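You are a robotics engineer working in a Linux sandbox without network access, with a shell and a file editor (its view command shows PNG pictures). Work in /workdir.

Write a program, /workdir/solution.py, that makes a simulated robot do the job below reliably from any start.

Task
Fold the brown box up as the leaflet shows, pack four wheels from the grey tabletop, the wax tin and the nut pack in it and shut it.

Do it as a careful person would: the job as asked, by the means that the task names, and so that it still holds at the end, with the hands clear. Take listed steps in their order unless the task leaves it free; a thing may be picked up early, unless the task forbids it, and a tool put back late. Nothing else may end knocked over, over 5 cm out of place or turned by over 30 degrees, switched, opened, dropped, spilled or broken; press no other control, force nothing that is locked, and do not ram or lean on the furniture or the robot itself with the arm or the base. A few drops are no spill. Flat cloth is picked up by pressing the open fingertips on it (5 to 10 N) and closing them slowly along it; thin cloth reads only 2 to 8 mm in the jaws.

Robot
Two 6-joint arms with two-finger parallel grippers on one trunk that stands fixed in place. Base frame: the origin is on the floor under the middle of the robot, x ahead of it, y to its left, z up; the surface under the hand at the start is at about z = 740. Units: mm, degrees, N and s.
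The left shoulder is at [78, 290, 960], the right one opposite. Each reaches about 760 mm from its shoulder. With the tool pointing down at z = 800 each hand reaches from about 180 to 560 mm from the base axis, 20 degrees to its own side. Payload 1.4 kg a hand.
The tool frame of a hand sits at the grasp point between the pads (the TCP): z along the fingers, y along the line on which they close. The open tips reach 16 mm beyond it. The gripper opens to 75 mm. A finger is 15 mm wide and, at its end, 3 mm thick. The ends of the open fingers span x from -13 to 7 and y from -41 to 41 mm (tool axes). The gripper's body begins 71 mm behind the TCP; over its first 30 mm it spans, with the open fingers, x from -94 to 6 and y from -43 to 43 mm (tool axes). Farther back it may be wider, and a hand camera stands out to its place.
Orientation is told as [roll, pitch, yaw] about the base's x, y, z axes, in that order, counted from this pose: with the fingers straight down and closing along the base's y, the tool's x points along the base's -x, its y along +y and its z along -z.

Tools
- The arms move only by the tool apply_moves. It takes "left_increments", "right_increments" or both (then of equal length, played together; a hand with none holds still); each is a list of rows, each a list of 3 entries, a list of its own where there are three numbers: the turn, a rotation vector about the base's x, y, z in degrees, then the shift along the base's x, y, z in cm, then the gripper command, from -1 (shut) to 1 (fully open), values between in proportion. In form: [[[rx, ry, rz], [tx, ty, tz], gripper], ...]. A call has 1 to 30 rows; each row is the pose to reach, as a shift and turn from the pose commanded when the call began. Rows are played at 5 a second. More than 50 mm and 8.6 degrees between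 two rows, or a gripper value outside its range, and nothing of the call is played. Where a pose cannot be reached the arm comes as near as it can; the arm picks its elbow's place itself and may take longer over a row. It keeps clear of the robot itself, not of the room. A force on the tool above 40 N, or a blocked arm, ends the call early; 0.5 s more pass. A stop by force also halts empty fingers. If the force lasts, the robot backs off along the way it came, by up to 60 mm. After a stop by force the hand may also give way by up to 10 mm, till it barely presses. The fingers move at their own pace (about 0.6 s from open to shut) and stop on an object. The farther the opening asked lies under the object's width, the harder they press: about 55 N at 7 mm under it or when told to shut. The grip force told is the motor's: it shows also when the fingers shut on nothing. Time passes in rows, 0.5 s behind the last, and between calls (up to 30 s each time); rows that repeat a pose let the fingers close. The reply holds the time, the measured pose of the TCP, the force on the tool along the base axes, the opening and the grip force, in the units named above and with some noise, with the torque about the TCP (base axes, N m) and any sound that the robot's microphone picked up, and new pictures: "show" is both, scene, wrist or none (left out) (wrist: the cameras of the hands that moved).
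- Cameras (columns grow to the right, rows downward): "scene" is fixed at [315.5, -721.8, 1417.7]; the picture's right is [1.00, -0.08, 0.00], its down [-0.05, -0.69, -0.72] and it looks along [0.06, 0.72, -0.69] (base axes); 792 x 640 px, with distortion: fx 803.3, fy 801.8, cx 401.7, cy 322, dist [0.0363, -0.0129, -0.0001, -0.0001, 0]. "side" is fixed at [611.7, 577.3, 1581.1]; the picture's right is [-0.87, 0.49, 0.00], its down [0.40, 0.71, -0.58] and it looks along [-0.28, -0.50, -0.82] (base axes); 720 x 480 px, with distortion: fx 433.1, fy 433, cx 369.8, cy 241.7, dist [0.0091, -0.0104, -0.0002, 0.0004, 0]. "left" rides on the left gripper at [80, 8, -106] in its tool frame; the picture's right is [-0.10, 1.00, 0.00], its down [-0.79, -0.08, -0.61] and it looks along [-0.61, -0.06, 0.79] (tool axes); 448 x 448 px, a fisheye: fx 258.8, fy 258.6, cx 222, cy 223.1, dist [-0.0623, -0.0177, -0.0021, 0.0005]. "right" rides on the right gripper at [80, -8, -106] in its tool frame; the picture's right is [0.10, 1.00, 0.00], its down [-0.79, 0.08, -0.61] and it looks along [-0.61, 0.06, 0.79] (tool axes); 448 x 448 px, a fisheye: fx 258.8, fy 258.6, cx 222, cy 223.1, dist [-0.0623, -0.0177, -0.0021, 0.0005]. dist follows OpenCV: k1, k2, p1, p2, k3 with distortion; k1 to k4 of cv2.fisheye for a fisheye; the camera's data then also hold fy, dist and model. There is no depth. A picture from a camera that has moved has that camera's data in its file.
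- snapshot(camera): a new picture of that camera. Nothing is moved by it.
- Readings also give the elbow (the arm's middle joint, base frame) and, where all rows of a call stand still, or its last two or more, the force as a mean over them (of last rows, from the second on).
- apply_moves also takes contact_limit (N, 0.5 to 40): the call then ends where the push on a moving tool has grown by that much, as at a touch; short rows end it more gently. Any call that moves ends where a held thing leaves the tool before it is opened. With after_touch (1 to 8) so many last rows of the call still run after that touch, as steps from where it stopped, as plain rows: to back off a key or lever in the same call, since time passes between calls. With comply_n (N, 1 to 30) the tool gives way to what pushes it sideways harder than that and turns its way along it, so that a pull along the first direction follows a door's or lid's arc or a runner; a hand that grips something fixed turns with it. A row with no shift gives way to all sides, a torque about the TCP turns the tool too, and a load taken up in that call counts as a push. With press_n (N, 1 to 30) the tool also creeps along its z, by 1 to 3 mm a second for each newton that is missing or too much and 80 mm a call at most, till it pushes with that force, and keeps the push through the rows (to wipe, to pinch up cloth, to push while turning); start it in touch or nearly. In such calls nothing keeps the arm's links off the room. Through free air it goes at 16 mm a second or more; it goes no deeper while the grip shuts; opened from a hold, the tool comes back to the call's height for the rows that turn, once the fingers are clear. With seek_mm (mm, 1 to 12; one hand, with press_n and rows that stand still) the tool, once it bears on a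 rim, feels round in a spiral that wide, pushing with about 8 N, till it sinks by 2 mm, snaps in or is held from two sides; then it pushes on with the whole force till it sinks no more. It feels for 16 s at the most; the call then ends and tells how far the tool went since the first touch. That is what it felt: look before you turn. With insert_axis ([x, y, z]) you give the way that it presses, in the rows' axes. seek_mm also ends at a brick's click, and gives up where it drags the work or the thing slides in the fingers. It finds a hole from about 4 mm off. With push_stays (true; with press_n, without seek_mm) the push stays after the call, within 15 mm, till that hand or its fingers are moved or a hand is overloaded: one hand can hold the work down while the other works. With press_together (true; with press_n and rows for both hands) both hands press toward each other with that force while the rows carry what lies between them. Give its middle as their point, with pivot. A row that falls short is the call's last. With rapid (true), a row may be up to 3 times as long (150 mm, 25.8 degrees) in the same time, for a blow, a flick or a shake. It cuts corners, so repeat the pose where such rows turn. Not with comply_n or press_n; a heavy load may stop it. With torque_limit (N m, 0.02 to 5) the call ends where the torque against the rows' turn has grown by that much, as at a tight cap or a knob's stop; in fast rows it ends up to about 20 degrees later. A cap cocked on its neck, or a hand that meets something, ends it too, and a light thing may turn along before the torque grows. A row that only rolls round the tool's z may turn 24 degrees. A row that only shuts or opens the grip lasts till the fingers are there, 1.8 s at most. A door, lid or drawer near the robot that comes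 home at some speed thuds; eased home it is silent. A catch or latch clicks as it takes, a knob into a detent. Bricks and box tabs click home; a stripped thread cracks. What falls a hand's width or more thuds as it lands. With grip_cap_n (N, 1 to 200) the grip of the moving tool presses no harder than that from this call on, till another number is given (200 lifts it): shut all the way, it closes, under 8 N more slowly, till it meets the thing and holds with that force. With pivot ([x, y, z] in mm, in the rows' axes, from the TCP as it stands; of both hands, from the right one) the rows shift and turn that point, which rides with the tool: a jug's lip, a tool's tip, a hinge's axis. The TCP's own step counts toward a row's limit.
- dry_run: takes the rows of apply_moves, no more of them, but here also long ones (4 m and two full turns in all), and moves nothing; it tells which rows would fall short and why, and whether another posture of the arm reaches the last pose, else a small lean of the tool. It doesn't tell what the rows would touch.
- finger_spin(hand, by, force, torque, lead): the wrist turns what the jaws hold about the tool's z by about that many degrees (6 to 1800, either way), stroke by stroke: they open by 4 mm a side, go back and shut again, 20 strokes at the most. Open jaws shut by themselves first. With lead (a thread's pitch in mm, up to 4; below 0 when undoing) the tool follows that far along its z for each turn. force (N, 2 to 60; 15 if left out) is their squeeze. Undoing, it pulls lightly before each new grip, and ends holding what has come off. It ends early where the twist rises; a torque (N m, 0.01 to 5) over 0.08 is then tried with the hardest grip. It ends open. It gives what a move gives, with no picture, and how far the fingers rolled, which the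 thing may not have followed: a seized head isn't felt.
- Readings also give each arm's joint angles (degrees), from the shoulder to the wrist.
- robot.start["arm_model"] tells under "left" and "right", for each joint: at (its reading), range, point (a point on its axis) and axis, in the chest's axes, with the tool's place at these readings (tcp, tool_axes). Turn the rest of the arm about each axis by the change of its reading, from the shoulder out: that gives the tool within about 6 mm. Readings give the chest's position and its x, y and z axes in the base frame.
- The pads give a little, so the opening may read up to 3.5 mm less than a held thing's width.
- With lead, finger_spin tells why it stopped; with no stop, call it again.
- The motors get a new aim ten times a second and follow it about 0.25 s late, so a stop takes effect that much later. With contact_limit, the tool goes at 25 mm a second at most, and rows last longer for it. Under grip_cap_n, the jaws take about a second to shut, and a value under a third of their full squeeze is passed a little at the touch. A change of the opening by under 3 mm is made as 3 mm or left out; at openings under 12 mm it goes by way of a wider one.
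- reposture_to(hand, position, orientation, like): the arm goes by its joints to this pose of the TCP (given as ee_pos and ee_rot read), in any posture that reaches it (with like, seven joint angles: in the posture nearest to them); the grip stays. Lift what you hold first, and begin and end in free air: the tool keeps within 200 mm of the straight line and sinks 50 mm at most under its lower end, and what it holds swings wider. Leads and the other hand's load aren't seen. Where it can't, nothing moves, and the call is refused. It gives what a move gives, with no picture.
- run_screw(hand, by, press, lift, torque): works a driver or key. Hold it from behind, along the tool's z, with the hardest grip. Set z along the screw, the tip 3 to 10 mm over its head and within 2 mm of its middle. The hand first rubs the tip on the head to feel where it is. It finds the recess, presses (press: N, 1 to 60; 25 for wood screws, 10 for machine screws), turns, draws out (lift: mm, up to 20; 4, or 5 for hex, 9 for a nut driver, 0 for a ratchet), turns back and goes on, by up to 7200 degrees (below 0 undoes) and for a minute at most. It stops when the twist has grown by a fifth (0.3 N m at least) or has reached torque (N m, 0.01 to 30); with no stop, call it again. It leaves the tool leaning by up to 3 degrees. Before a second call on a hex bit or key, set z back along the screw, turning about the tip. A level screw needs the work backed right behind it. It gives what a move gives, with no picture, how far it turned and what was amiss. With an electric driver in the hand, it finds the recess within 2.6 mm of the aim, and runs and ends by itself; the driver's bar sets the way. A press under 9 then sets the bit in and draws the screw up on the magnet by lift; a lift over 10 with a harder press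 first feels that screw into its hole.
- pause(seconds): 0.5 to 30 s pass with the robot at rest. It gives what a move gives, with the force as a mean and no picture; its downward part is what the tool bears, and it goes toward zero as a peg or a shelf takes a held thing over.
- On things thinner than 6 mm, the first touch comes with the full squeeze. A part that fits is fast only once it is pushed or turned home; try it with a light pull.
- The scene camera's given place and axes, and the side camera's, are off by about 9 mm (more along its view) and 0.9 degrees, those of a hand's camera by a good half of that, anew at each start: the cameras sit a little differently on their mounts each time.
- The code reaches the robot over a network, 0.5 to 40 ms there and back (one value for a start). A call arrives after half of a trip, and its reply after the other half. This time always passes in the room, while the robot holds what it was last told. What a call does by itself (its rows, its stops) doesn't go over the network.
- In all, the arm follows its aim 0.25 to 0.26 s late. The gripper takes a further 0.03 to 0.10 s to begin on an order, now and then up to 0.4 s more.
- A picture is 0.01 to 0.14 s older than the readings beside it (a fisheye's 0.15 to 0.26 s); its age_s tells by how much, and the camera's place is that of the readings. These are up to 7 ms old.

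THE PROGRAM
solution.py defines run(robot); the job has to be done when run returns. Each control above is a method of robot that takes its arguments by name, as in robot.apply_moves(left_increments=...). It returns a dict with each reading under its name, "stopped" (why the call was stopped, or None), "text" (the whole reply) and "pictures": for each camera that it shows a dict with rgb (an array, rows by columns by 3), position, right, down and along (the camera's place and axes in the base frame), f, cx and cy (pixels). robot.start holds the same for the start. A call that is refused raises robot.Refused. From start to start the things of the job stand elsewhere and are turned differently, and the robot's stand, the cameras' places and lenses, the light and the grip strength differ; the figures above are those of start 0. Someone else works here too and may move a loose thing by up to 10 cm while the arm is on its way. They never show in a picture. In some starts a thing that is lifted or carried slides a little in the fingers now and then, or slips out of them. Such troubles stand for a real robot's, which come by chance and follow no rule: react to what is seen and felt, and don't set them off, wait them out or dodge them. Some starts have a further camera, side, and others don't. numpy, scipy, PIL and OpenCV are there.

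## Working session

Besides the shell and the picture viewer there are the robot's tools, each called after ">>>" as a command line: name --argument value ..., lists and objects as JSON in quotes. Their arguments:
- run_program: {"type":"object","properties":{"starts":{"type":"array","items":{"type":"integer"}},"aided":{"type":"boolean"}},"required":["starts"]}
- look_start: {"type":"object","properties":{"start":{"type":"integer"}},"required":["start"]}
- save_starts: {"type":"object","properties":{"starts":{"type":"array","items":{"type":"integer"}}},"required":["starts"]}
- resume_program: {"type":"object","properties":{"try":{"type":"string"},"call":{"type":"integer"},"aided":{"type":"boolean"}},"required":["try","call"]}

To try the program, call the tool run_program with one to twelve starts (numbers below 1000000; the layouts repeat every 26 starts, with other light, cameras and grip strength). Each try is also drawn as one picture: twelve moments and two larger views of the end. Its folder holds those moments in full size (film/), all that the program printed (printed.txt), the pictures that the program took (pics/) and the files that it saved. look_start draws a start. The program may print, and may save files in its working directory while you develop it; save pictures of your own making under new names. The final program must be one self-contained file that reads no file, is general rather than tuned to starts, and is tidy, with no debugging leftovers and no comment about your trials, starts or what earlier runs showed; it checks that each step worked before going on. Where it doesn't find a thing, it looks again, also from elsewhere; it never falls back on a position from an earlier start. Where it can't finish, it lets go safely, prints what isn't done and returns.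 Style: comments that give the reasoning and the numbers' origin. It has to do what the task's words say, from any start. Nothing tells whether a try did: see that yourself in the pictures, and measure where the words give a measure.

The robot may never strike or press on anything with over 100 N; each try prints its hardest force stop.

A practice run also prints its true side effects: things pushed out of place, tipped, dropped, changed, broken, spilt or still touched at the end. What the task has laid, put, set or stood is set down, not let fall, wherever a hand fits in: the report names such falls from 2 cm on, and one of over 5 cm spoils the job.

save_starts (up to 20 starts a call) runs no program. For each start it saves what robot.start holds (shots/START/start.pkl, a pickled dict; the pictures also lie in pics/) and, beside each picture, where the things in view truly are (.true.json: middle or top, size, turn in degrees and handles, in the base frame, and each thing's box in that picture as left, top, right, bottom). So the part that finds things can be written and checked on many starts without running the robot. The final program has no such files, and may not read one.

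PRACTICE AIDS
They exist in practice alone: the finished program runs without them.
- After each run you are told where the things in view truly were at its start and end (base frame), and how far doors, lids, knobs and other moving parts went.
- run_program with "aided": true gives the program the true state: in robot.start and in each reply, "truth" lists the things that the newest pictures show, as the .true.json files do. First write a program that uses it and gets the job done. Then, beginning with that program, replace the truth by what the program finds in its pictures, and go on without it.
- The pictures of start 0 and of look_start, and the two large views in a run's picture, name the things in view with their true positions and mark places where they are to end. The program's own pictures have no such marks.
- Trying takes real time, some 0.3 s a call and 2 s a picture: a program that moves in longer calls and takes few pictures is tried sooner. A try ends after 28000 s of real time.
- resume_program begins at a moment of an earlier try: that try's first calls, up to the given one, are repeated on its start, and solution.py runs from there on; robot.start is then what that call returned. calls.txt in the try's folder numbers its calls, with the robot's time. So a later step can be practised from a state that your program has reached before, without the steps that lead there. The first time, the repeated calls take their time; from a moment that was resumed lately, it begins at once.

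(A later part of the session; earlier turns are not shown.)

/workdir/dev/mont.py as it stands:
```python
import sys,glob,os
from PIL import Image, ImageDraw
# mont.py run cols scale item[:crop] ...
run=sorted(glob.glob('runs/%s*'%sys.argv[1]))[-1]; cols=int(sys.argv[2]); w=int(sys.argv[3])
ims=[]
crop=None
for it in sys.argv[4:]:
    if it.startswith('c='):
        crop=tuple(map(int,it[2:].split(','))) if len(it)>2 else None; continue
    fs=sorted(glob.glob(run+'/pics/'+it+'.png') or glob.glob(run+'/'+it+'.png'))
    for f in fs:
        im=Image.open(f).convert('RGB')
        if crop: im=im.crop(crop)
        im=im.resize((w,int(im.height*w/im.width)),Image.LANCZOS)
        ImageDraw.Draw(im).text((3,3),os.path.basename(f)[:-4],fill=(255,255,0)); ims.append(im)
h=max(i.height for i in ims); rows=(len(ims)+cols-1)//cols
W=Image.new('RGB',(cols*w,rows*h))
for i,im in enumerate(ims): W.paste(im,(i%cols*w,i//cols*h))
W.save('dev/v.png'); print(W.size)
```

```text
truly, at the start (base frame, mm): brown box middle [453.0, -149.0, 741.0], turned -103.0 degrees; wheel middle [530.0, 73.0, 754.0], turned -78.0 degrees; brown box inside top [455.0, -150.0, 743.0], turned -103.0 degrees; wheel middle [442.0, 207.0, 754.0], turned -79.0 degrees; wheel middle [530.0, 217.0, 754.0], turned -47.0 degrees; wheel middle [358.0, 82.0, 754.0], turned -89.0 degrees; wax tin middle [348.0, -372.0, 753.0], turned -42.0 degrees; nut pack middle [426.0, -410.0, 751.0], turned 62.0 degrees; brown box front wall middle [349.0, -125.0, 741.0], turned to -0.0 degrees (shut 90.0, open 0.0); brown box wall top middle [322.0, -119.0, 741.0], turned to -0.0 degrees (shut 90.0, open 0.0); brown box right front ear middle [318.0, -258.0, 741.0], turned to -0.0 degrees (shut 90.0, open 0.0); brown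 box inner wall middle [296.0, -113.0, 741.0], turned to -0.0 degrees (shut 90.0, open 0.0); brown box right side middle [422.0, -282.0, 741.0], turned to 0.0 degrees (shut 90.0, open 0.0); brown box left front ear middle [379.0, 7.0, 741.0], turned to -0.0 degrees (shut 90.0, open 0.0); brown box back wall middle [557.0, -173.0, 741.0], turned to -0.0 degrees (shut 90.0, open 0.0); brown box right back ear middle [526.0, -305.0, 741.0], turned to 0.0 degrees (shut 90.0, open 0.0)
truly, at the end (base frame, mm): brown box middle [435.0, -26.0, 741.0], turned 154.0 degrees; brown box inside top [434.0, -28.0, 743.0], turned 154.0 degrees; brown box right front ear middle [395.0, 80.0, 766.0], turned to 89.6 degrees (shut 90.0, open 0.0); brown box right side middle [334.0, 22.0, 766.0], turned to 89.6 degrees (shut 90.0, open 0.0); brown box right lid wing middle [337.0, 16.0, 770.0], turned to 90.6 degrees (shut 90.0, open 0.0); brown box wall top middle [469.0, 44.0, 791.0], turned to 85.4 degrees (shut 90.0, open 0.0); brown box front wall middle [471.0, 47.0, 766.0], turned to 89.4 degrees (shut 90.0, open 0.0); brown box inner wall middle [467.0, 41.0, 767.0], turned to 93.7 degrees (shut 90.0, open 0.0); brown box lid flap middle [466.0, 37.0, 768.0], turned to 86.7 degrees (shut 90.0, open 0.0); brown box lid middle [432.0, -33.0, 789.0], turned to 93.1 degrees (shut 90.0, open 0.0); brown box back wall middle [399.0, -101.0, 766.0], turned to 87.8 degrees (shut 90.0, open 0.0); brown box left side middle [536.0, -75.0, 766.0], turned to 89.6 degrees (shut 90.0, open 0.0); leaflet middle [708.0, 296.0, 873.0], turned -87.0 degrees
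truly, parts that move: brown box front wall turns from 90 (shut) to 0 (open) degrees: -0 at the start, -0 to 91.5 on the way, 89.4 at the end; brown box wall top turns from 90 (shut) to 0 (open) degrees: -0 at the start, -0 to 93.2 on the way, 85.4 at the end; brown box right front ear turns from 90 (shut) to 0 (open) degrees: -0 at the start, -11.7 to 157.3 on the way, 89.6 at the end; brown box inner wall turns from 90 (shut) to 0 (open) degrees: -0 at the start, -0 to 111.7 on the way, 93.7 at the end; brown box right side turns from 90 (shut) to 0 (open) degrees: 0 at the start, 0 to 141.6 on the way, 89.6 at the end; brown box left front ear turns from 90 (shut) to 0 (open) degrees: -0 at the start, -6.1 to 156.4 on the way, 89.6 at the end; brown box back wall turns from 90 (shut) to 0 (open) degrees: -0 at the start, -0.8 to 90.6 on the way, 87.8 at the end; brown box right back ear turns from 90 (shut) to 0 (open) degrees: 0 at the start, -13.9 to 163.2 on the way, 94.5 at the end
Done: the box is folded, packed and shut.

start 6029: the program ran to its end; ended at 1344 s after 592 calls; force stops 0; side effects: none; picture: runs/086_start6029/film.png
truly, at the start (base frame, mm): brown box middle [374.0, 26.0, 741.0], turned -122.0 degrees; wheel middle [519.0, 330.0, 754.0], turned -25.0 degrees; brown box inside top [375.0, 25.0, 743.0], turned -122.0 degrees; wheel middle [426.0, 321.0, 754.0], turned -97.0 degrees; wheel middle [491.0, 233.0, 754.0], turned -74.0 degrees; wheel middle [410.0, 240.0, 754.0], turned -90.0 degrees; wax tin middle [595.0, -299.0, 753.0], turned -30.0 degrees; nut pack middle [446.0, -372.0, 751.0], turned 153.0 degrees; brown box right side middle [301.0, -89.0, 741.0], turned to 0.0 degrees (shut 90.0, open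 0.0); brown box left front ear middle [356.0, 198.0, 741.0], turned to -0.0 degrees (shut 90.0, open 0.0); brown box right back ear middle [391.0, -145.0, 741.0], turned to 0.0 degrees (shut 90.0, open 0.0); brown box left side middle [446.0, 141.0, 741.0], turned to 0.0 degrees (shut 90.0, open 0.0); brown box right front ear middle [210.0, -32.0, 741.0], turned to -0.0 degrees (shut 90.0, open 0.0); brown box back wall middle [464.0, -31.0, 741.0], turned to -0.0 degrees (shut 90.0, open 0.0); brown box right lid wing middle [484.0, -193.0, 741.0], turned to 0.0 degrees (shut 90.0, open 0.0); brown box front wall middle [284.0, 83.0, 741.0], turned to -0.0 degrees (shut 90.0, open 0.0)
truly, at the end (base frame, mm): brown box middle [438.0, -23.0, 741.0], turned 155.0 degrees; brown box inside top [437.0, -25.0, 743.0], turned 155.0 degrees; brown box right side middle [337.0, 24.0, 766.0], turned to 89.7 degrees (shut 90.0, open 0.0); brown box right lid wing middle [340.0, 18.0, 769.0], turned to 90.7 degrees (shut 90.0, open 0.0); brown box wall top middle [472.0, 48.0, 791.0], turned to 84.1 degrees (shut 90.0, open 0.0); brown box front wall middle [473.0, 51.0, 766.0], turned to 89.4 degrees (shut 90.0, open 0.0); brown box inner wall middle [470.0, 44.0, 767.0], turned to 95.0 degrees (shut 90.0, open 0.0); brown box lid flap middle [468.0, 40.0, 766.0], turned to 85.9 degrees (shut 90.0, open 0.0); brown box lid middle [435.0, -30.0, 788.0], turned to 93.9 degrees (shut 90.0, open 0.0); brown box back wall middle [403.0, -98.0, 766.0], turned to 87.7 degrees (shut 90.0, open 0.0); brown box left side middle [539.0, -71.0, 766.0], turned to 89.7 degrees (shut 90.0, open 0.0)
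truly, parts that move: brown box right side turns from 90 (shut) to 0 (open) degrees: 0 at the start, 0 to 140.5 on the way, 89.7 at the end; brown box left front ear turns from 90 (shut) to 0 (open) degrees: -0 at the start, -6.8 to 157.3 on the way, 89.6 at the end; brown box right back ear turns from 90 (shut) to 0 (open) degrees: 0 at the start, -11.4 to 162 on the way, 93.4 at the end; brown box left side turns from 90 (shut) to 0 (open) degrees: 0 at the start, 0 to 139.1 on the way, 89.7 at the end; brown box right front ear turns from 90 (shut) to 0 (open) degrees: -0 at the start, -9.4 to 157.3 on the way, 89.6 at the end; brown box back wall turns from 90 (shut) to 0 (open) degrees: -0 at the start, -0.8 to 90 on the way, 87.7 at the end; brown box right lid wing turns from 90 (shut) to 0 (open) degrees: 0 at the start, 0 to 155.2 on the way, 90.7 at the end; brown box front wall turns from 90 (shut) to 0 (open) degrees: -0 at the start, -0 to 91.4 on the way, 89.4 at the end
Done: the box is folded, packed and shut.

start 6030: the program ran to its end; ended at 1313 s after 596 calls; force stops 0; side effects: none; picture: runs/086_start6030/film.png
truly, at the start (base frame, mm): brown box middle [340.0, -43.0, 742.0], turned -83.0 degrees; wheel middle [318.0, 181.0, 754.0], turned -80.0 degrees; brown box inside top [341.0, -42.0, 743.0], turned -83.0 degrees; wheel middle [361.0, 320.0, 754.0], turned -74.0 degrees; wheel middle [463.0, 341.0, 754.0], turned -44.0 degrees; wheel middle [414.0, 187.0, 754.0], turned -52.0 degrees; wax tin middle [570.0, -275.0, 753.0], turned -9.0 degrees; nut pack middle [399.0, -339.0, 751.0], turned -177.0 degrees; brown box right side middle [356.0, -178.0, 742.0], turned to -0.0 degrees (shut 90.0, open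 0.0); brown box front wall middle [234.0, -56.0, 741.0], turned to 0.0 degrees (shut 90.0, open 0.0); brown box right front ear middle [250.0, -191.0, 742.0], turned to 0.0 degrees (shut 90.0, open 0.0); brown box left side middle [323.0, 93.0, 742.0], turned to -0.0 degrees (shut 90.0, open 0.0); brown box wall top middle [206.0, -59.0, 741.0], turned to 0.0 degrees (shut 90.0, open 0.0); brown box left back ear middle [428.0, 105.0, 742.0], turned to 0.0 degrees (shut 90.0, open 0.0); brown box inner wall middle [179.0, -62.0, 741.0], turned to 0.0 degrees (shut 90.0, open 0.0); brown box back wall middle [445.0, -29.0, 742.0], turned to -0.0 degrees (shut 90.0, open 0.0)
truly, at the end (base frame, mm): brown box middle [430.0, -26.0, 741.0], turned 157.0 degrees; brown box inside top [429.0, -28.0, 743.0], turned 157.0 degrees; brown box right side middle [327.0, 17.0, 766.0], turned to 89.8 degrees (shut 90.0, open 0.0); brown box right lid wing middle [330.0, 11.0, 768.0], turned to 91.1 degrees (shut 90.0, open 0.0); brown box wall top middle [461.0, 46.0, 791.0], turned to 86.2 degrees (shut 90.0, open 0.0); brown box front wall middle [462.0, 49.0, 766.0], turned to 89.4 degrees (shut 90.0, open 0.0); brown box inner wall middle [459.0, 43.0, 767.0], turned to 93.0 degrees (shut 90.0, open 0.0); brown box lid flap middle [457.0, 38.0, 764.0], turned to 85.0 degrees (shut 90.0, open 0.0); brown box lid middle [427.0, -33.0, 787.0], turned to 94.7 degrees (shut 90.0, open 0.0); brown box back wall middle [398.0, -102.0, 766.0], turned to 87.7 degrees (shut 90.0, open 0.0); leaflet middle [653.0, 344.0, 873.0], turned -92.0 degrees; brown box left lid wing middle [527.0, -72.0, 768.0], turned to 89.7 degrees (shut 90.0, open 0.0); brown box left side middle [533.0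, -70.0, 766.0], turned to 89.7 degrees (shut 90.0, open 0.0)
truly, parts that move: brown box right side turns from 90 (shut) to 0 (open) degrees: -0 at the start, -0 to 140 on the way, 89.8 at the end; brown box front wall turns from 90 (shut) to 0 (open) degrees: 0 at the start, 0 to 91.5 on the way, 89.4 at the end; brown box right front ear turns from 90 (shut) to 0 (open) degrees: 0 at the start, -8.3 to 156.5 on the way, 89.6 at the end; brown box left side turns from 90 (shut) to 0 (open) degrees: -0 at the start, -0 to 139.1 on the way, 89.7 at the end; brown box wall top turns from 90 (shut) to 0 (open) degrees: 0 at the start, 0 to 93.7 on the way, 86.2 at the end; brown box left back ear turns from 90 (shut) to 0 (open) degrees: 0 at the start, -6.8 to 161 on the way, 90.8 at the end; brown box inner wall turns from 90 (shut) to 0 (open) degrees: 0 at the start, 0 to 111.6 on the way, 93 at the end; brown box back wall turns from 90 (shut) to 0 (open) degrees: -0 at the start, -1.5 to 90.6 on the way, 87.7 at the end
Done: the box is folded, packed and shut.
```

```bash
cd /workdir; cat dev/verify.py; python3 dev/verify.py 086 left 3 400 4; python3 dev/verify.py 086 left 1 300 6
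```

```text
import sys,glob,os
from PIL import Image, ImageDraw
run,cam,k,w,cols=sys.argv[1],sys.argv[2],int(sys.argv[3]),int(sys.argv[4]),int(sys.argv[5])
ims=[]
for d in sorted(glob.glob('runs/%s_*'%run)):
    f=sorted(glob.glob(d+'/pics/*_%s.png'%cam),key=lambda p:int(os.path.basename(p).split('_')[0]))[-k]
    im=Image.open(f).convert('RGB')
    if len(sys.argv)>6: im=im.crop(tuple(map(int,sys.argv[6].split(','))))
    im=im.resize((w,int(im.height*w/im.width)),Image.LANCZOS)
    ImageDraw.Draw(im).text((3,3),d.split('_')[1]+' '+os.path.basename(f)[:-4],fill=(255,255,0)); ims.append(im)
h=max(i.height for i in ims); rows=(len(ims)+cols-1)//cols
W=Image.new('RGB',(cols*w,rows*h))
for i,im in enumerate(ims): W.paste(im,(i%cols*w,i//cols*h))
W.save('dev/v_%s_%d.png'%(cam,k)); print(W.size)
(1600, 1200)
(1800, 600)
```

View /workdir/dev/v_left_3.png

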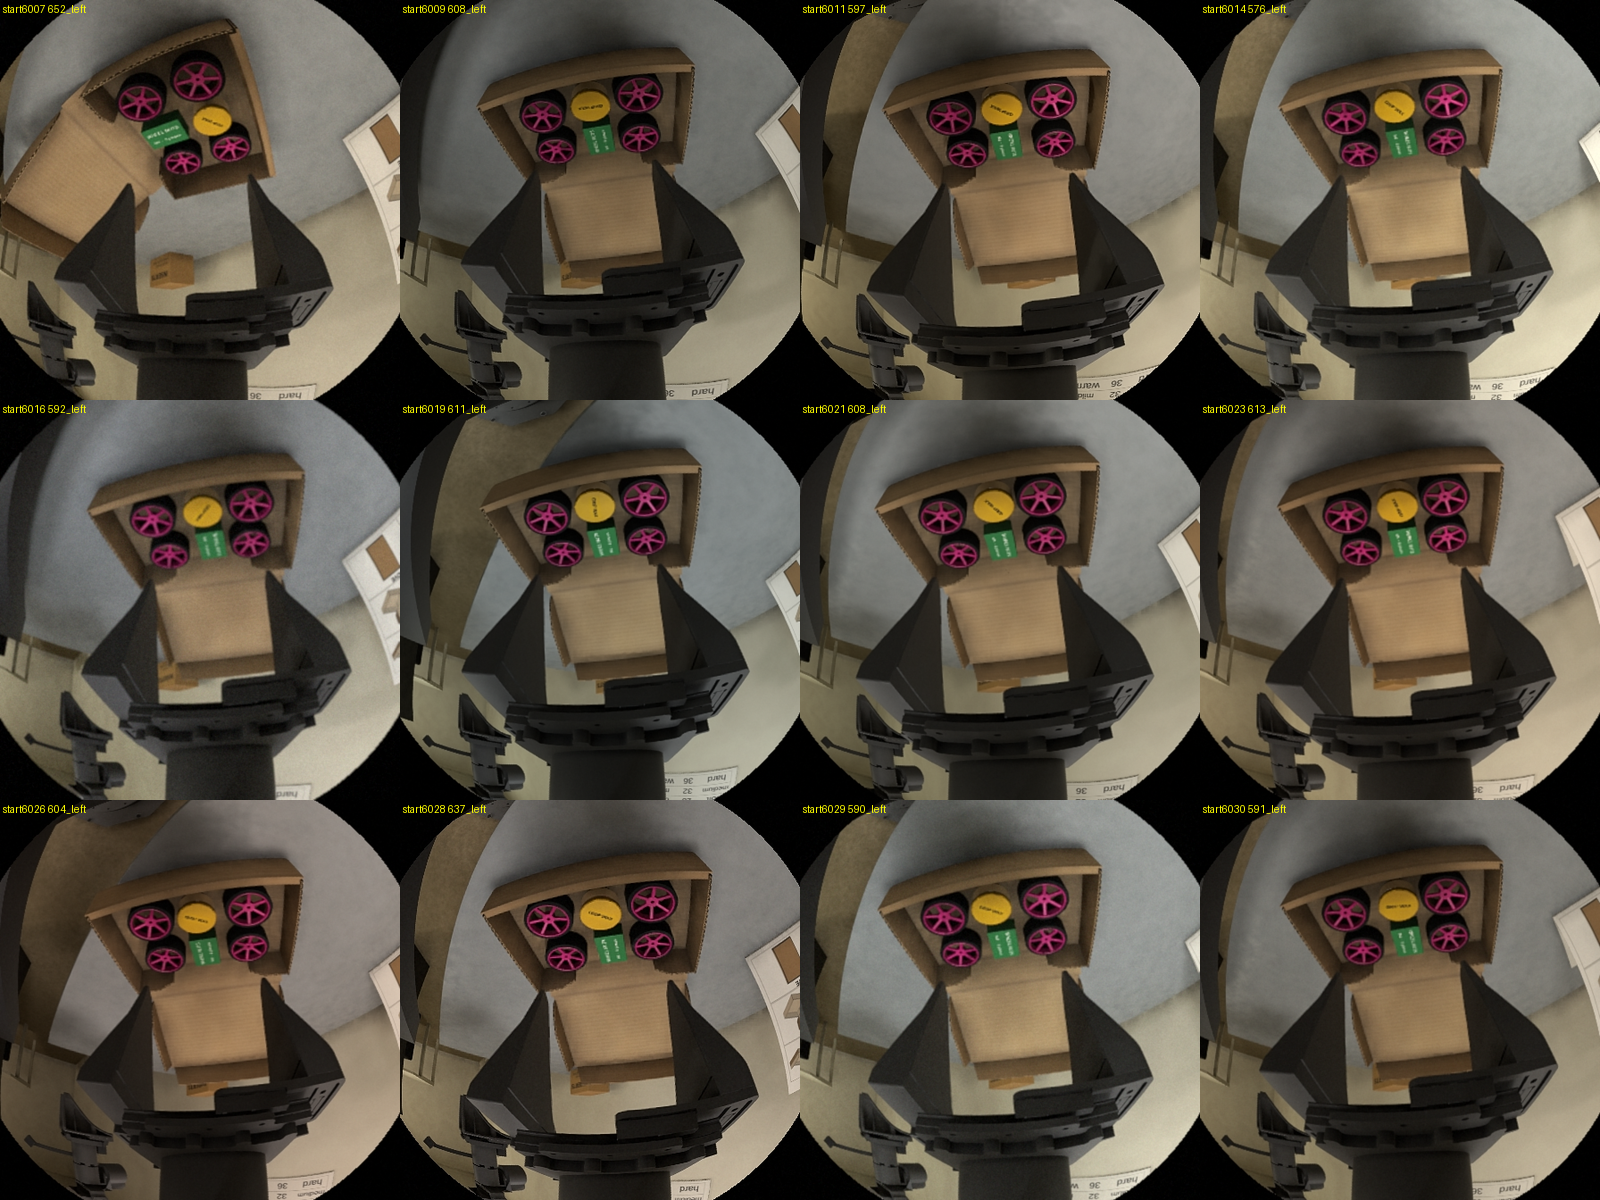

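View /workdir/dev/v_left_1.png

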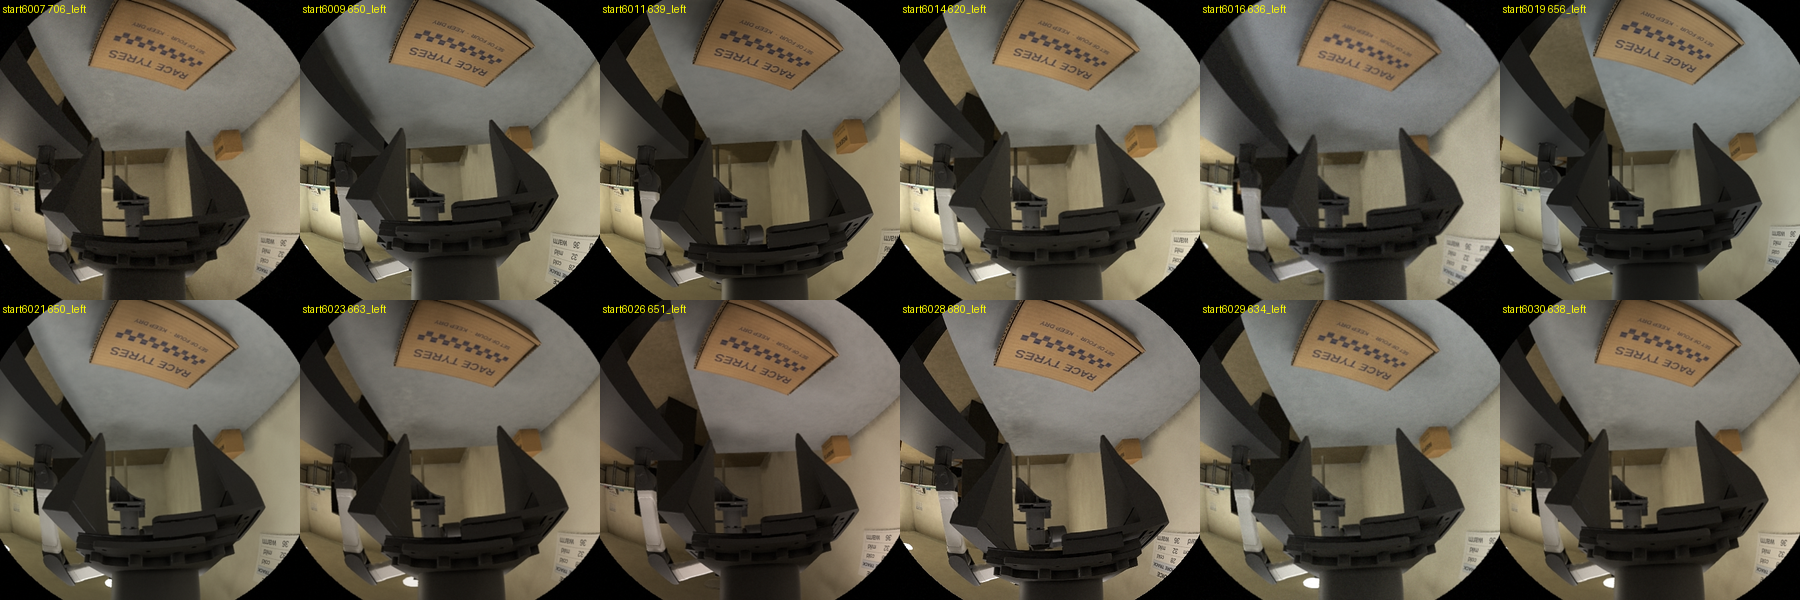

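```bash
cd /workdir; for s in 6007 6023; do echo == $s; grep -v "apply_moves$\|snapshot$" runs/086_start$s/calls.txt | cut -c1-220 | tail -20; tail -1 runs/086_start$s/calls.txt; done; cmp solution.py dev/solution_086_final.py && echo same; grep -n -i "open(\|imwrite\|pickle\|truth\|trial\|debug\|TODO\|start [0-9]\|earlier run" solution.py; grep -n "print(" solution.py; awk '{ if (length>140) c++ } END {print c+0, "long lines"}' solution.py
```

```text
== 6007
36 84.0 s reposture_to
38 85.7 s reposture_to
77 162.2 s reposture_to
79 163.9 s reposture_to
266 544.0 s reposture_to
288 589.5 s reposture_to
666 1466.4 s apply_moves
== 6023
241 489.5 s reposture_to
259 528.4 s reposture_to
609 1329.1 s reposture_to
613 1340.2 s reposture_to
619 1353.6 s apply_moves
same
658:        trial = copy.deepcopy(self)
660:            trial.assume_crease(name, value, spread)
661:        trial.seek(views, maps, distance, angle)
662:        share = trial.fit(views)
663:        return sum(trial.support(view, card, trial.angles()) for view, card in zip(views, maps)), share, trial
671:            _, share, trial = max((self.found_as(shape, *search) for shape in shapes), key=lambda found: found[0])
673:            _, share, trial = self.found_as([], *search)
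675:                trial.assume_crease(name, trial.scan(*search[:2], name), 2)
677:                _, share, trial = self.found_as([(name, trial.angles()[name], 2) for name in creases], *search)
679:            self.x, self.cov = trial.x, trial.cov
1087:                    print(f"while the {hand} hand let go, {trouble}")
1164:        print("trying again, since", trouble)
1305:                print(f"while the {hand} hand put its load back, {trouble}")
2014:            print(f"Could not {name}: {trouble}.")
2015:            print("Not done: " + "; ".join(name for name, _ in plan[number:]) + ".")
2018:    print("Done: the box is folded, packed and shut.")
0 long lines
```

View /workdir/runs/086_start6007/film.png

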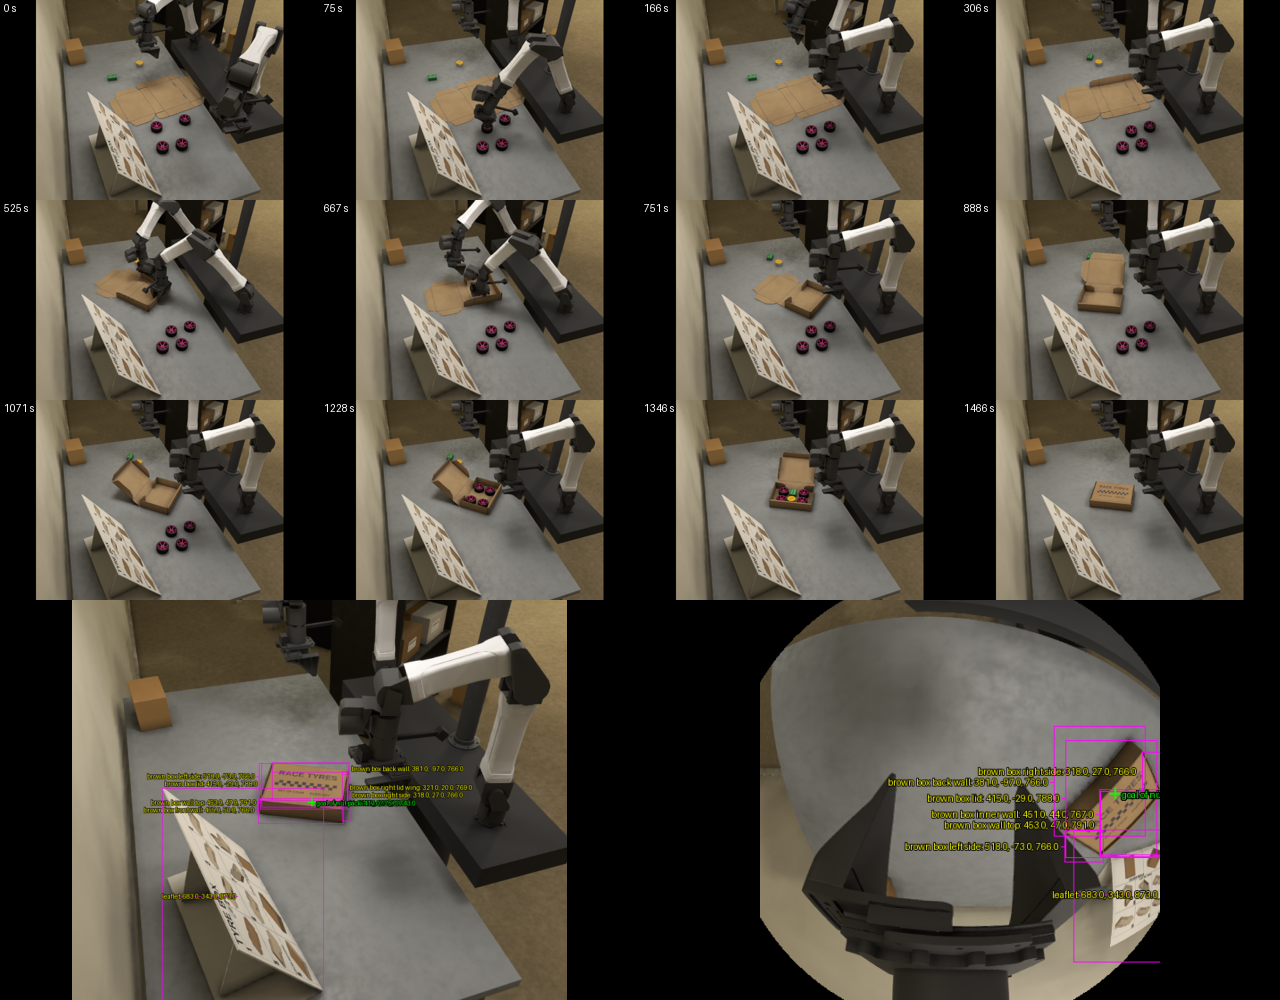

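```bash
cd /workdir; ls runs/086_start6007/pics | sort -n | grep png | tail -14 | tr '\n' ' '; echo; ls runs/086_start6023/pics | sort -n | grep png | tail -10 | tr '\n' ' '; for s in 6007 6009 6011 6014 6016 6019 6021 6023 6026 6028 6029 6030; do echo -n "$s: "; ls runs/086_start$s/pics | grep _left.png | sort -n | tail -5 | tr '\n' ' '; echo; done; tail -32 runs/086_start6023/calls.txt | tr '\n' ';'
```

```text
638_left.png 640_right.png 650_scene.png 651_side.png 652_left.png 654_right.png 680_scene.png 681_side.png 682_left.png 684_right.png 704_scene.png 705_side.png 706_left.png 708_right.png 
613_left.png 615_right.png 625_scene.png 626_side.png 627_left.png 629_right.png 661_scene.png 662_side.png 663_left.png 665_right.png 6007: 620_left.png 638_left.png 652_left.png 682_left.png 706_left.png 
6009: 572_left.png 590_left.png 608_left.png 622_left.png 650_left.png 
6011: 561_left.png 579_left.png 597_left.png 611_left.png 639_left.png 
6014: 540_left.png 558_left.png 576_left.png 590_left.png 620_left.png 
6016: 556_left.png 574_left.png 592_left.png 606_left.png 636_left.png 
6019: 575_left.png 593_left.png 611_left.png 625_left.png 656_left.png 
6021: 572_left.png 590_left.png 608_left.png 622_left.png 650_left.png 
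6023: 577_left.png 595_left.png 613_left.png 627_left.png 663_left.png 
6026: 568_left.png 586_left.png 604_left.png 618_left.png 651_left.png 
6028: 601_left.png 619_left.png 637_left.png 651_left.png 680_left.png 
6029: 554_left.png 572_left.png 590_left.png 604_left.png 634_left.png 
6030: 555_left.png 573_left.png 591_left.png 605_left.png 638_left.png 
588 1306.3 s apply_moves;589 1307.2 s apply_moves;590 1308.1 s apply_moves;591 1309.0 s apply_moves;592 1309.7 s apply_moves;593 1310.4 s apply_moves;594 1311.1 s apply_moves;595 1313.2 s apply_moves;596 1314.2 s apply_moves;597 1315.0 s apply_moves;598 1315.7 s apply_moves;599 1316.4 s apply_moves;600 1317.1 s apply_moves;601 1317.8 s apply_moves;602 1318.8 s apply_moves;603 1320.0 s apply_moves;604 1320.7 s apply_moves;605 1322.8 s apply_moves;606 1324.3 s apply_moves;607 1325.4 s apply_moves;608 1328.3 s apply_moves;609 1329.1 s reposture_to;610 1335.0 s apply_moves;611 1336.7 s apply_moves;612 1339.4 s apply_moves;613 1340.2 s reposture_to;614 1340.2 s snapshot;615 1340.2 s snapshot;616 1344.0 s apply_moves;617 1347.3 s apply_moves;618 1350.7 s apply_moves;619 1353.6 s apply_moves;
```

```bash
cd /workdir; python3 dev/mont.py 086_start6007 3 480 652_left 654_right c=250,150,650,550 650_scene c= 682_left 684_right c=250,150,650,550 680_scene c= 706_left 708_right c=250,150,650,550 704_scene; sed -n '625,666p' runs/086_start6007/calls.txt | awk '{printf "%s:%s%s ", $1,$2,($4=="snapshot"?"S":"")}'
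```

```text
(1440, 1440)
625:1380.6 626:1381.3 627:1382.0 628:1382.8 629:1383.5 630:1385.2 631:1386.5 632:1387.7 633:1390.7 634:1396.6 635:1398.4 636:1401.3 637:1401.3S 638:1401.4S 639:1405.1 640:1408.5 641:1411.9 642:1414.8 643:1421.0 644:1422.3 645:1423.6 646:1427.0 647:1428.9 648:1431.0 649:1431.8 650:1432.6 651:1433.3 652:1434.2 653:1435.0 654:1436.7 655:1438.0 656:1439.1 657:1442.1 658:1448.2 659:1449.9 660:1452.9 661:1452.9S 662:1452.9S 663:1456.7 664:1460.1 665:1463.5 666:1466.4 
```

View /workdir/dev/v.png

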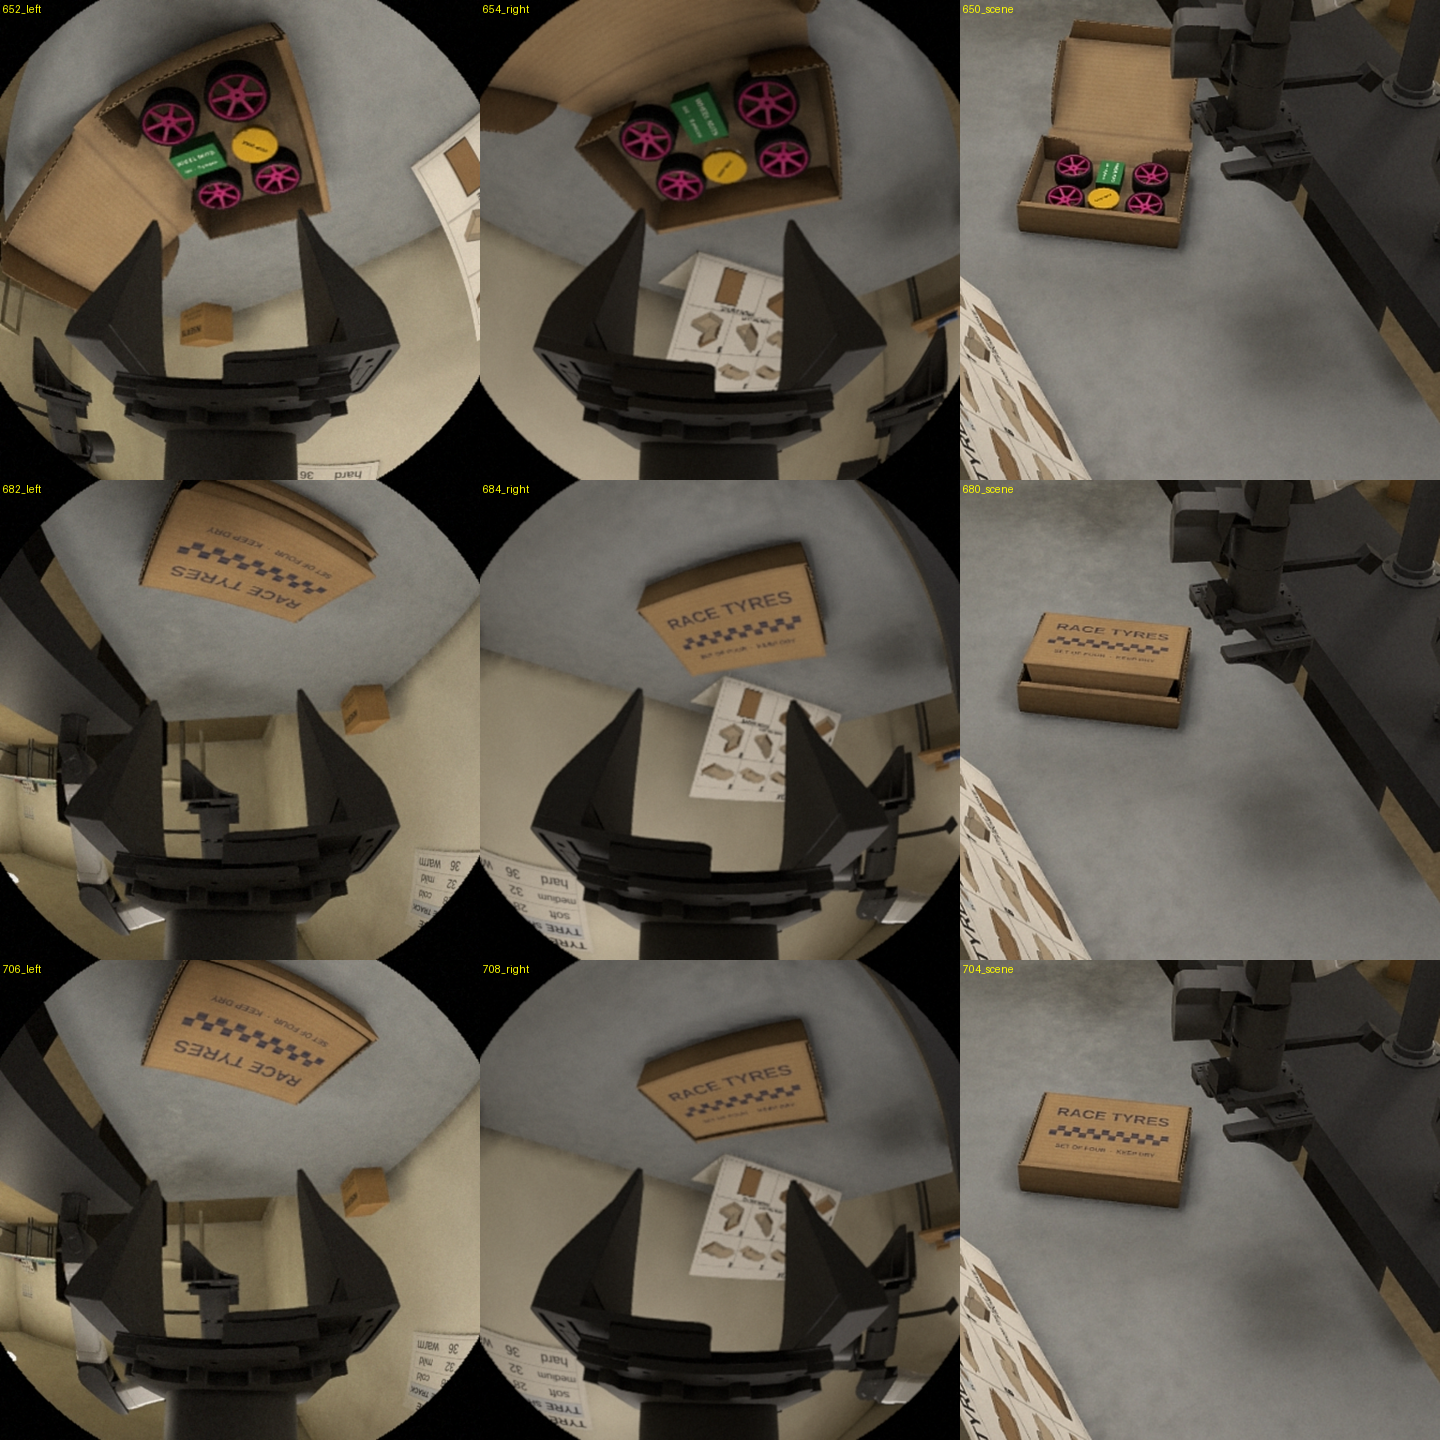

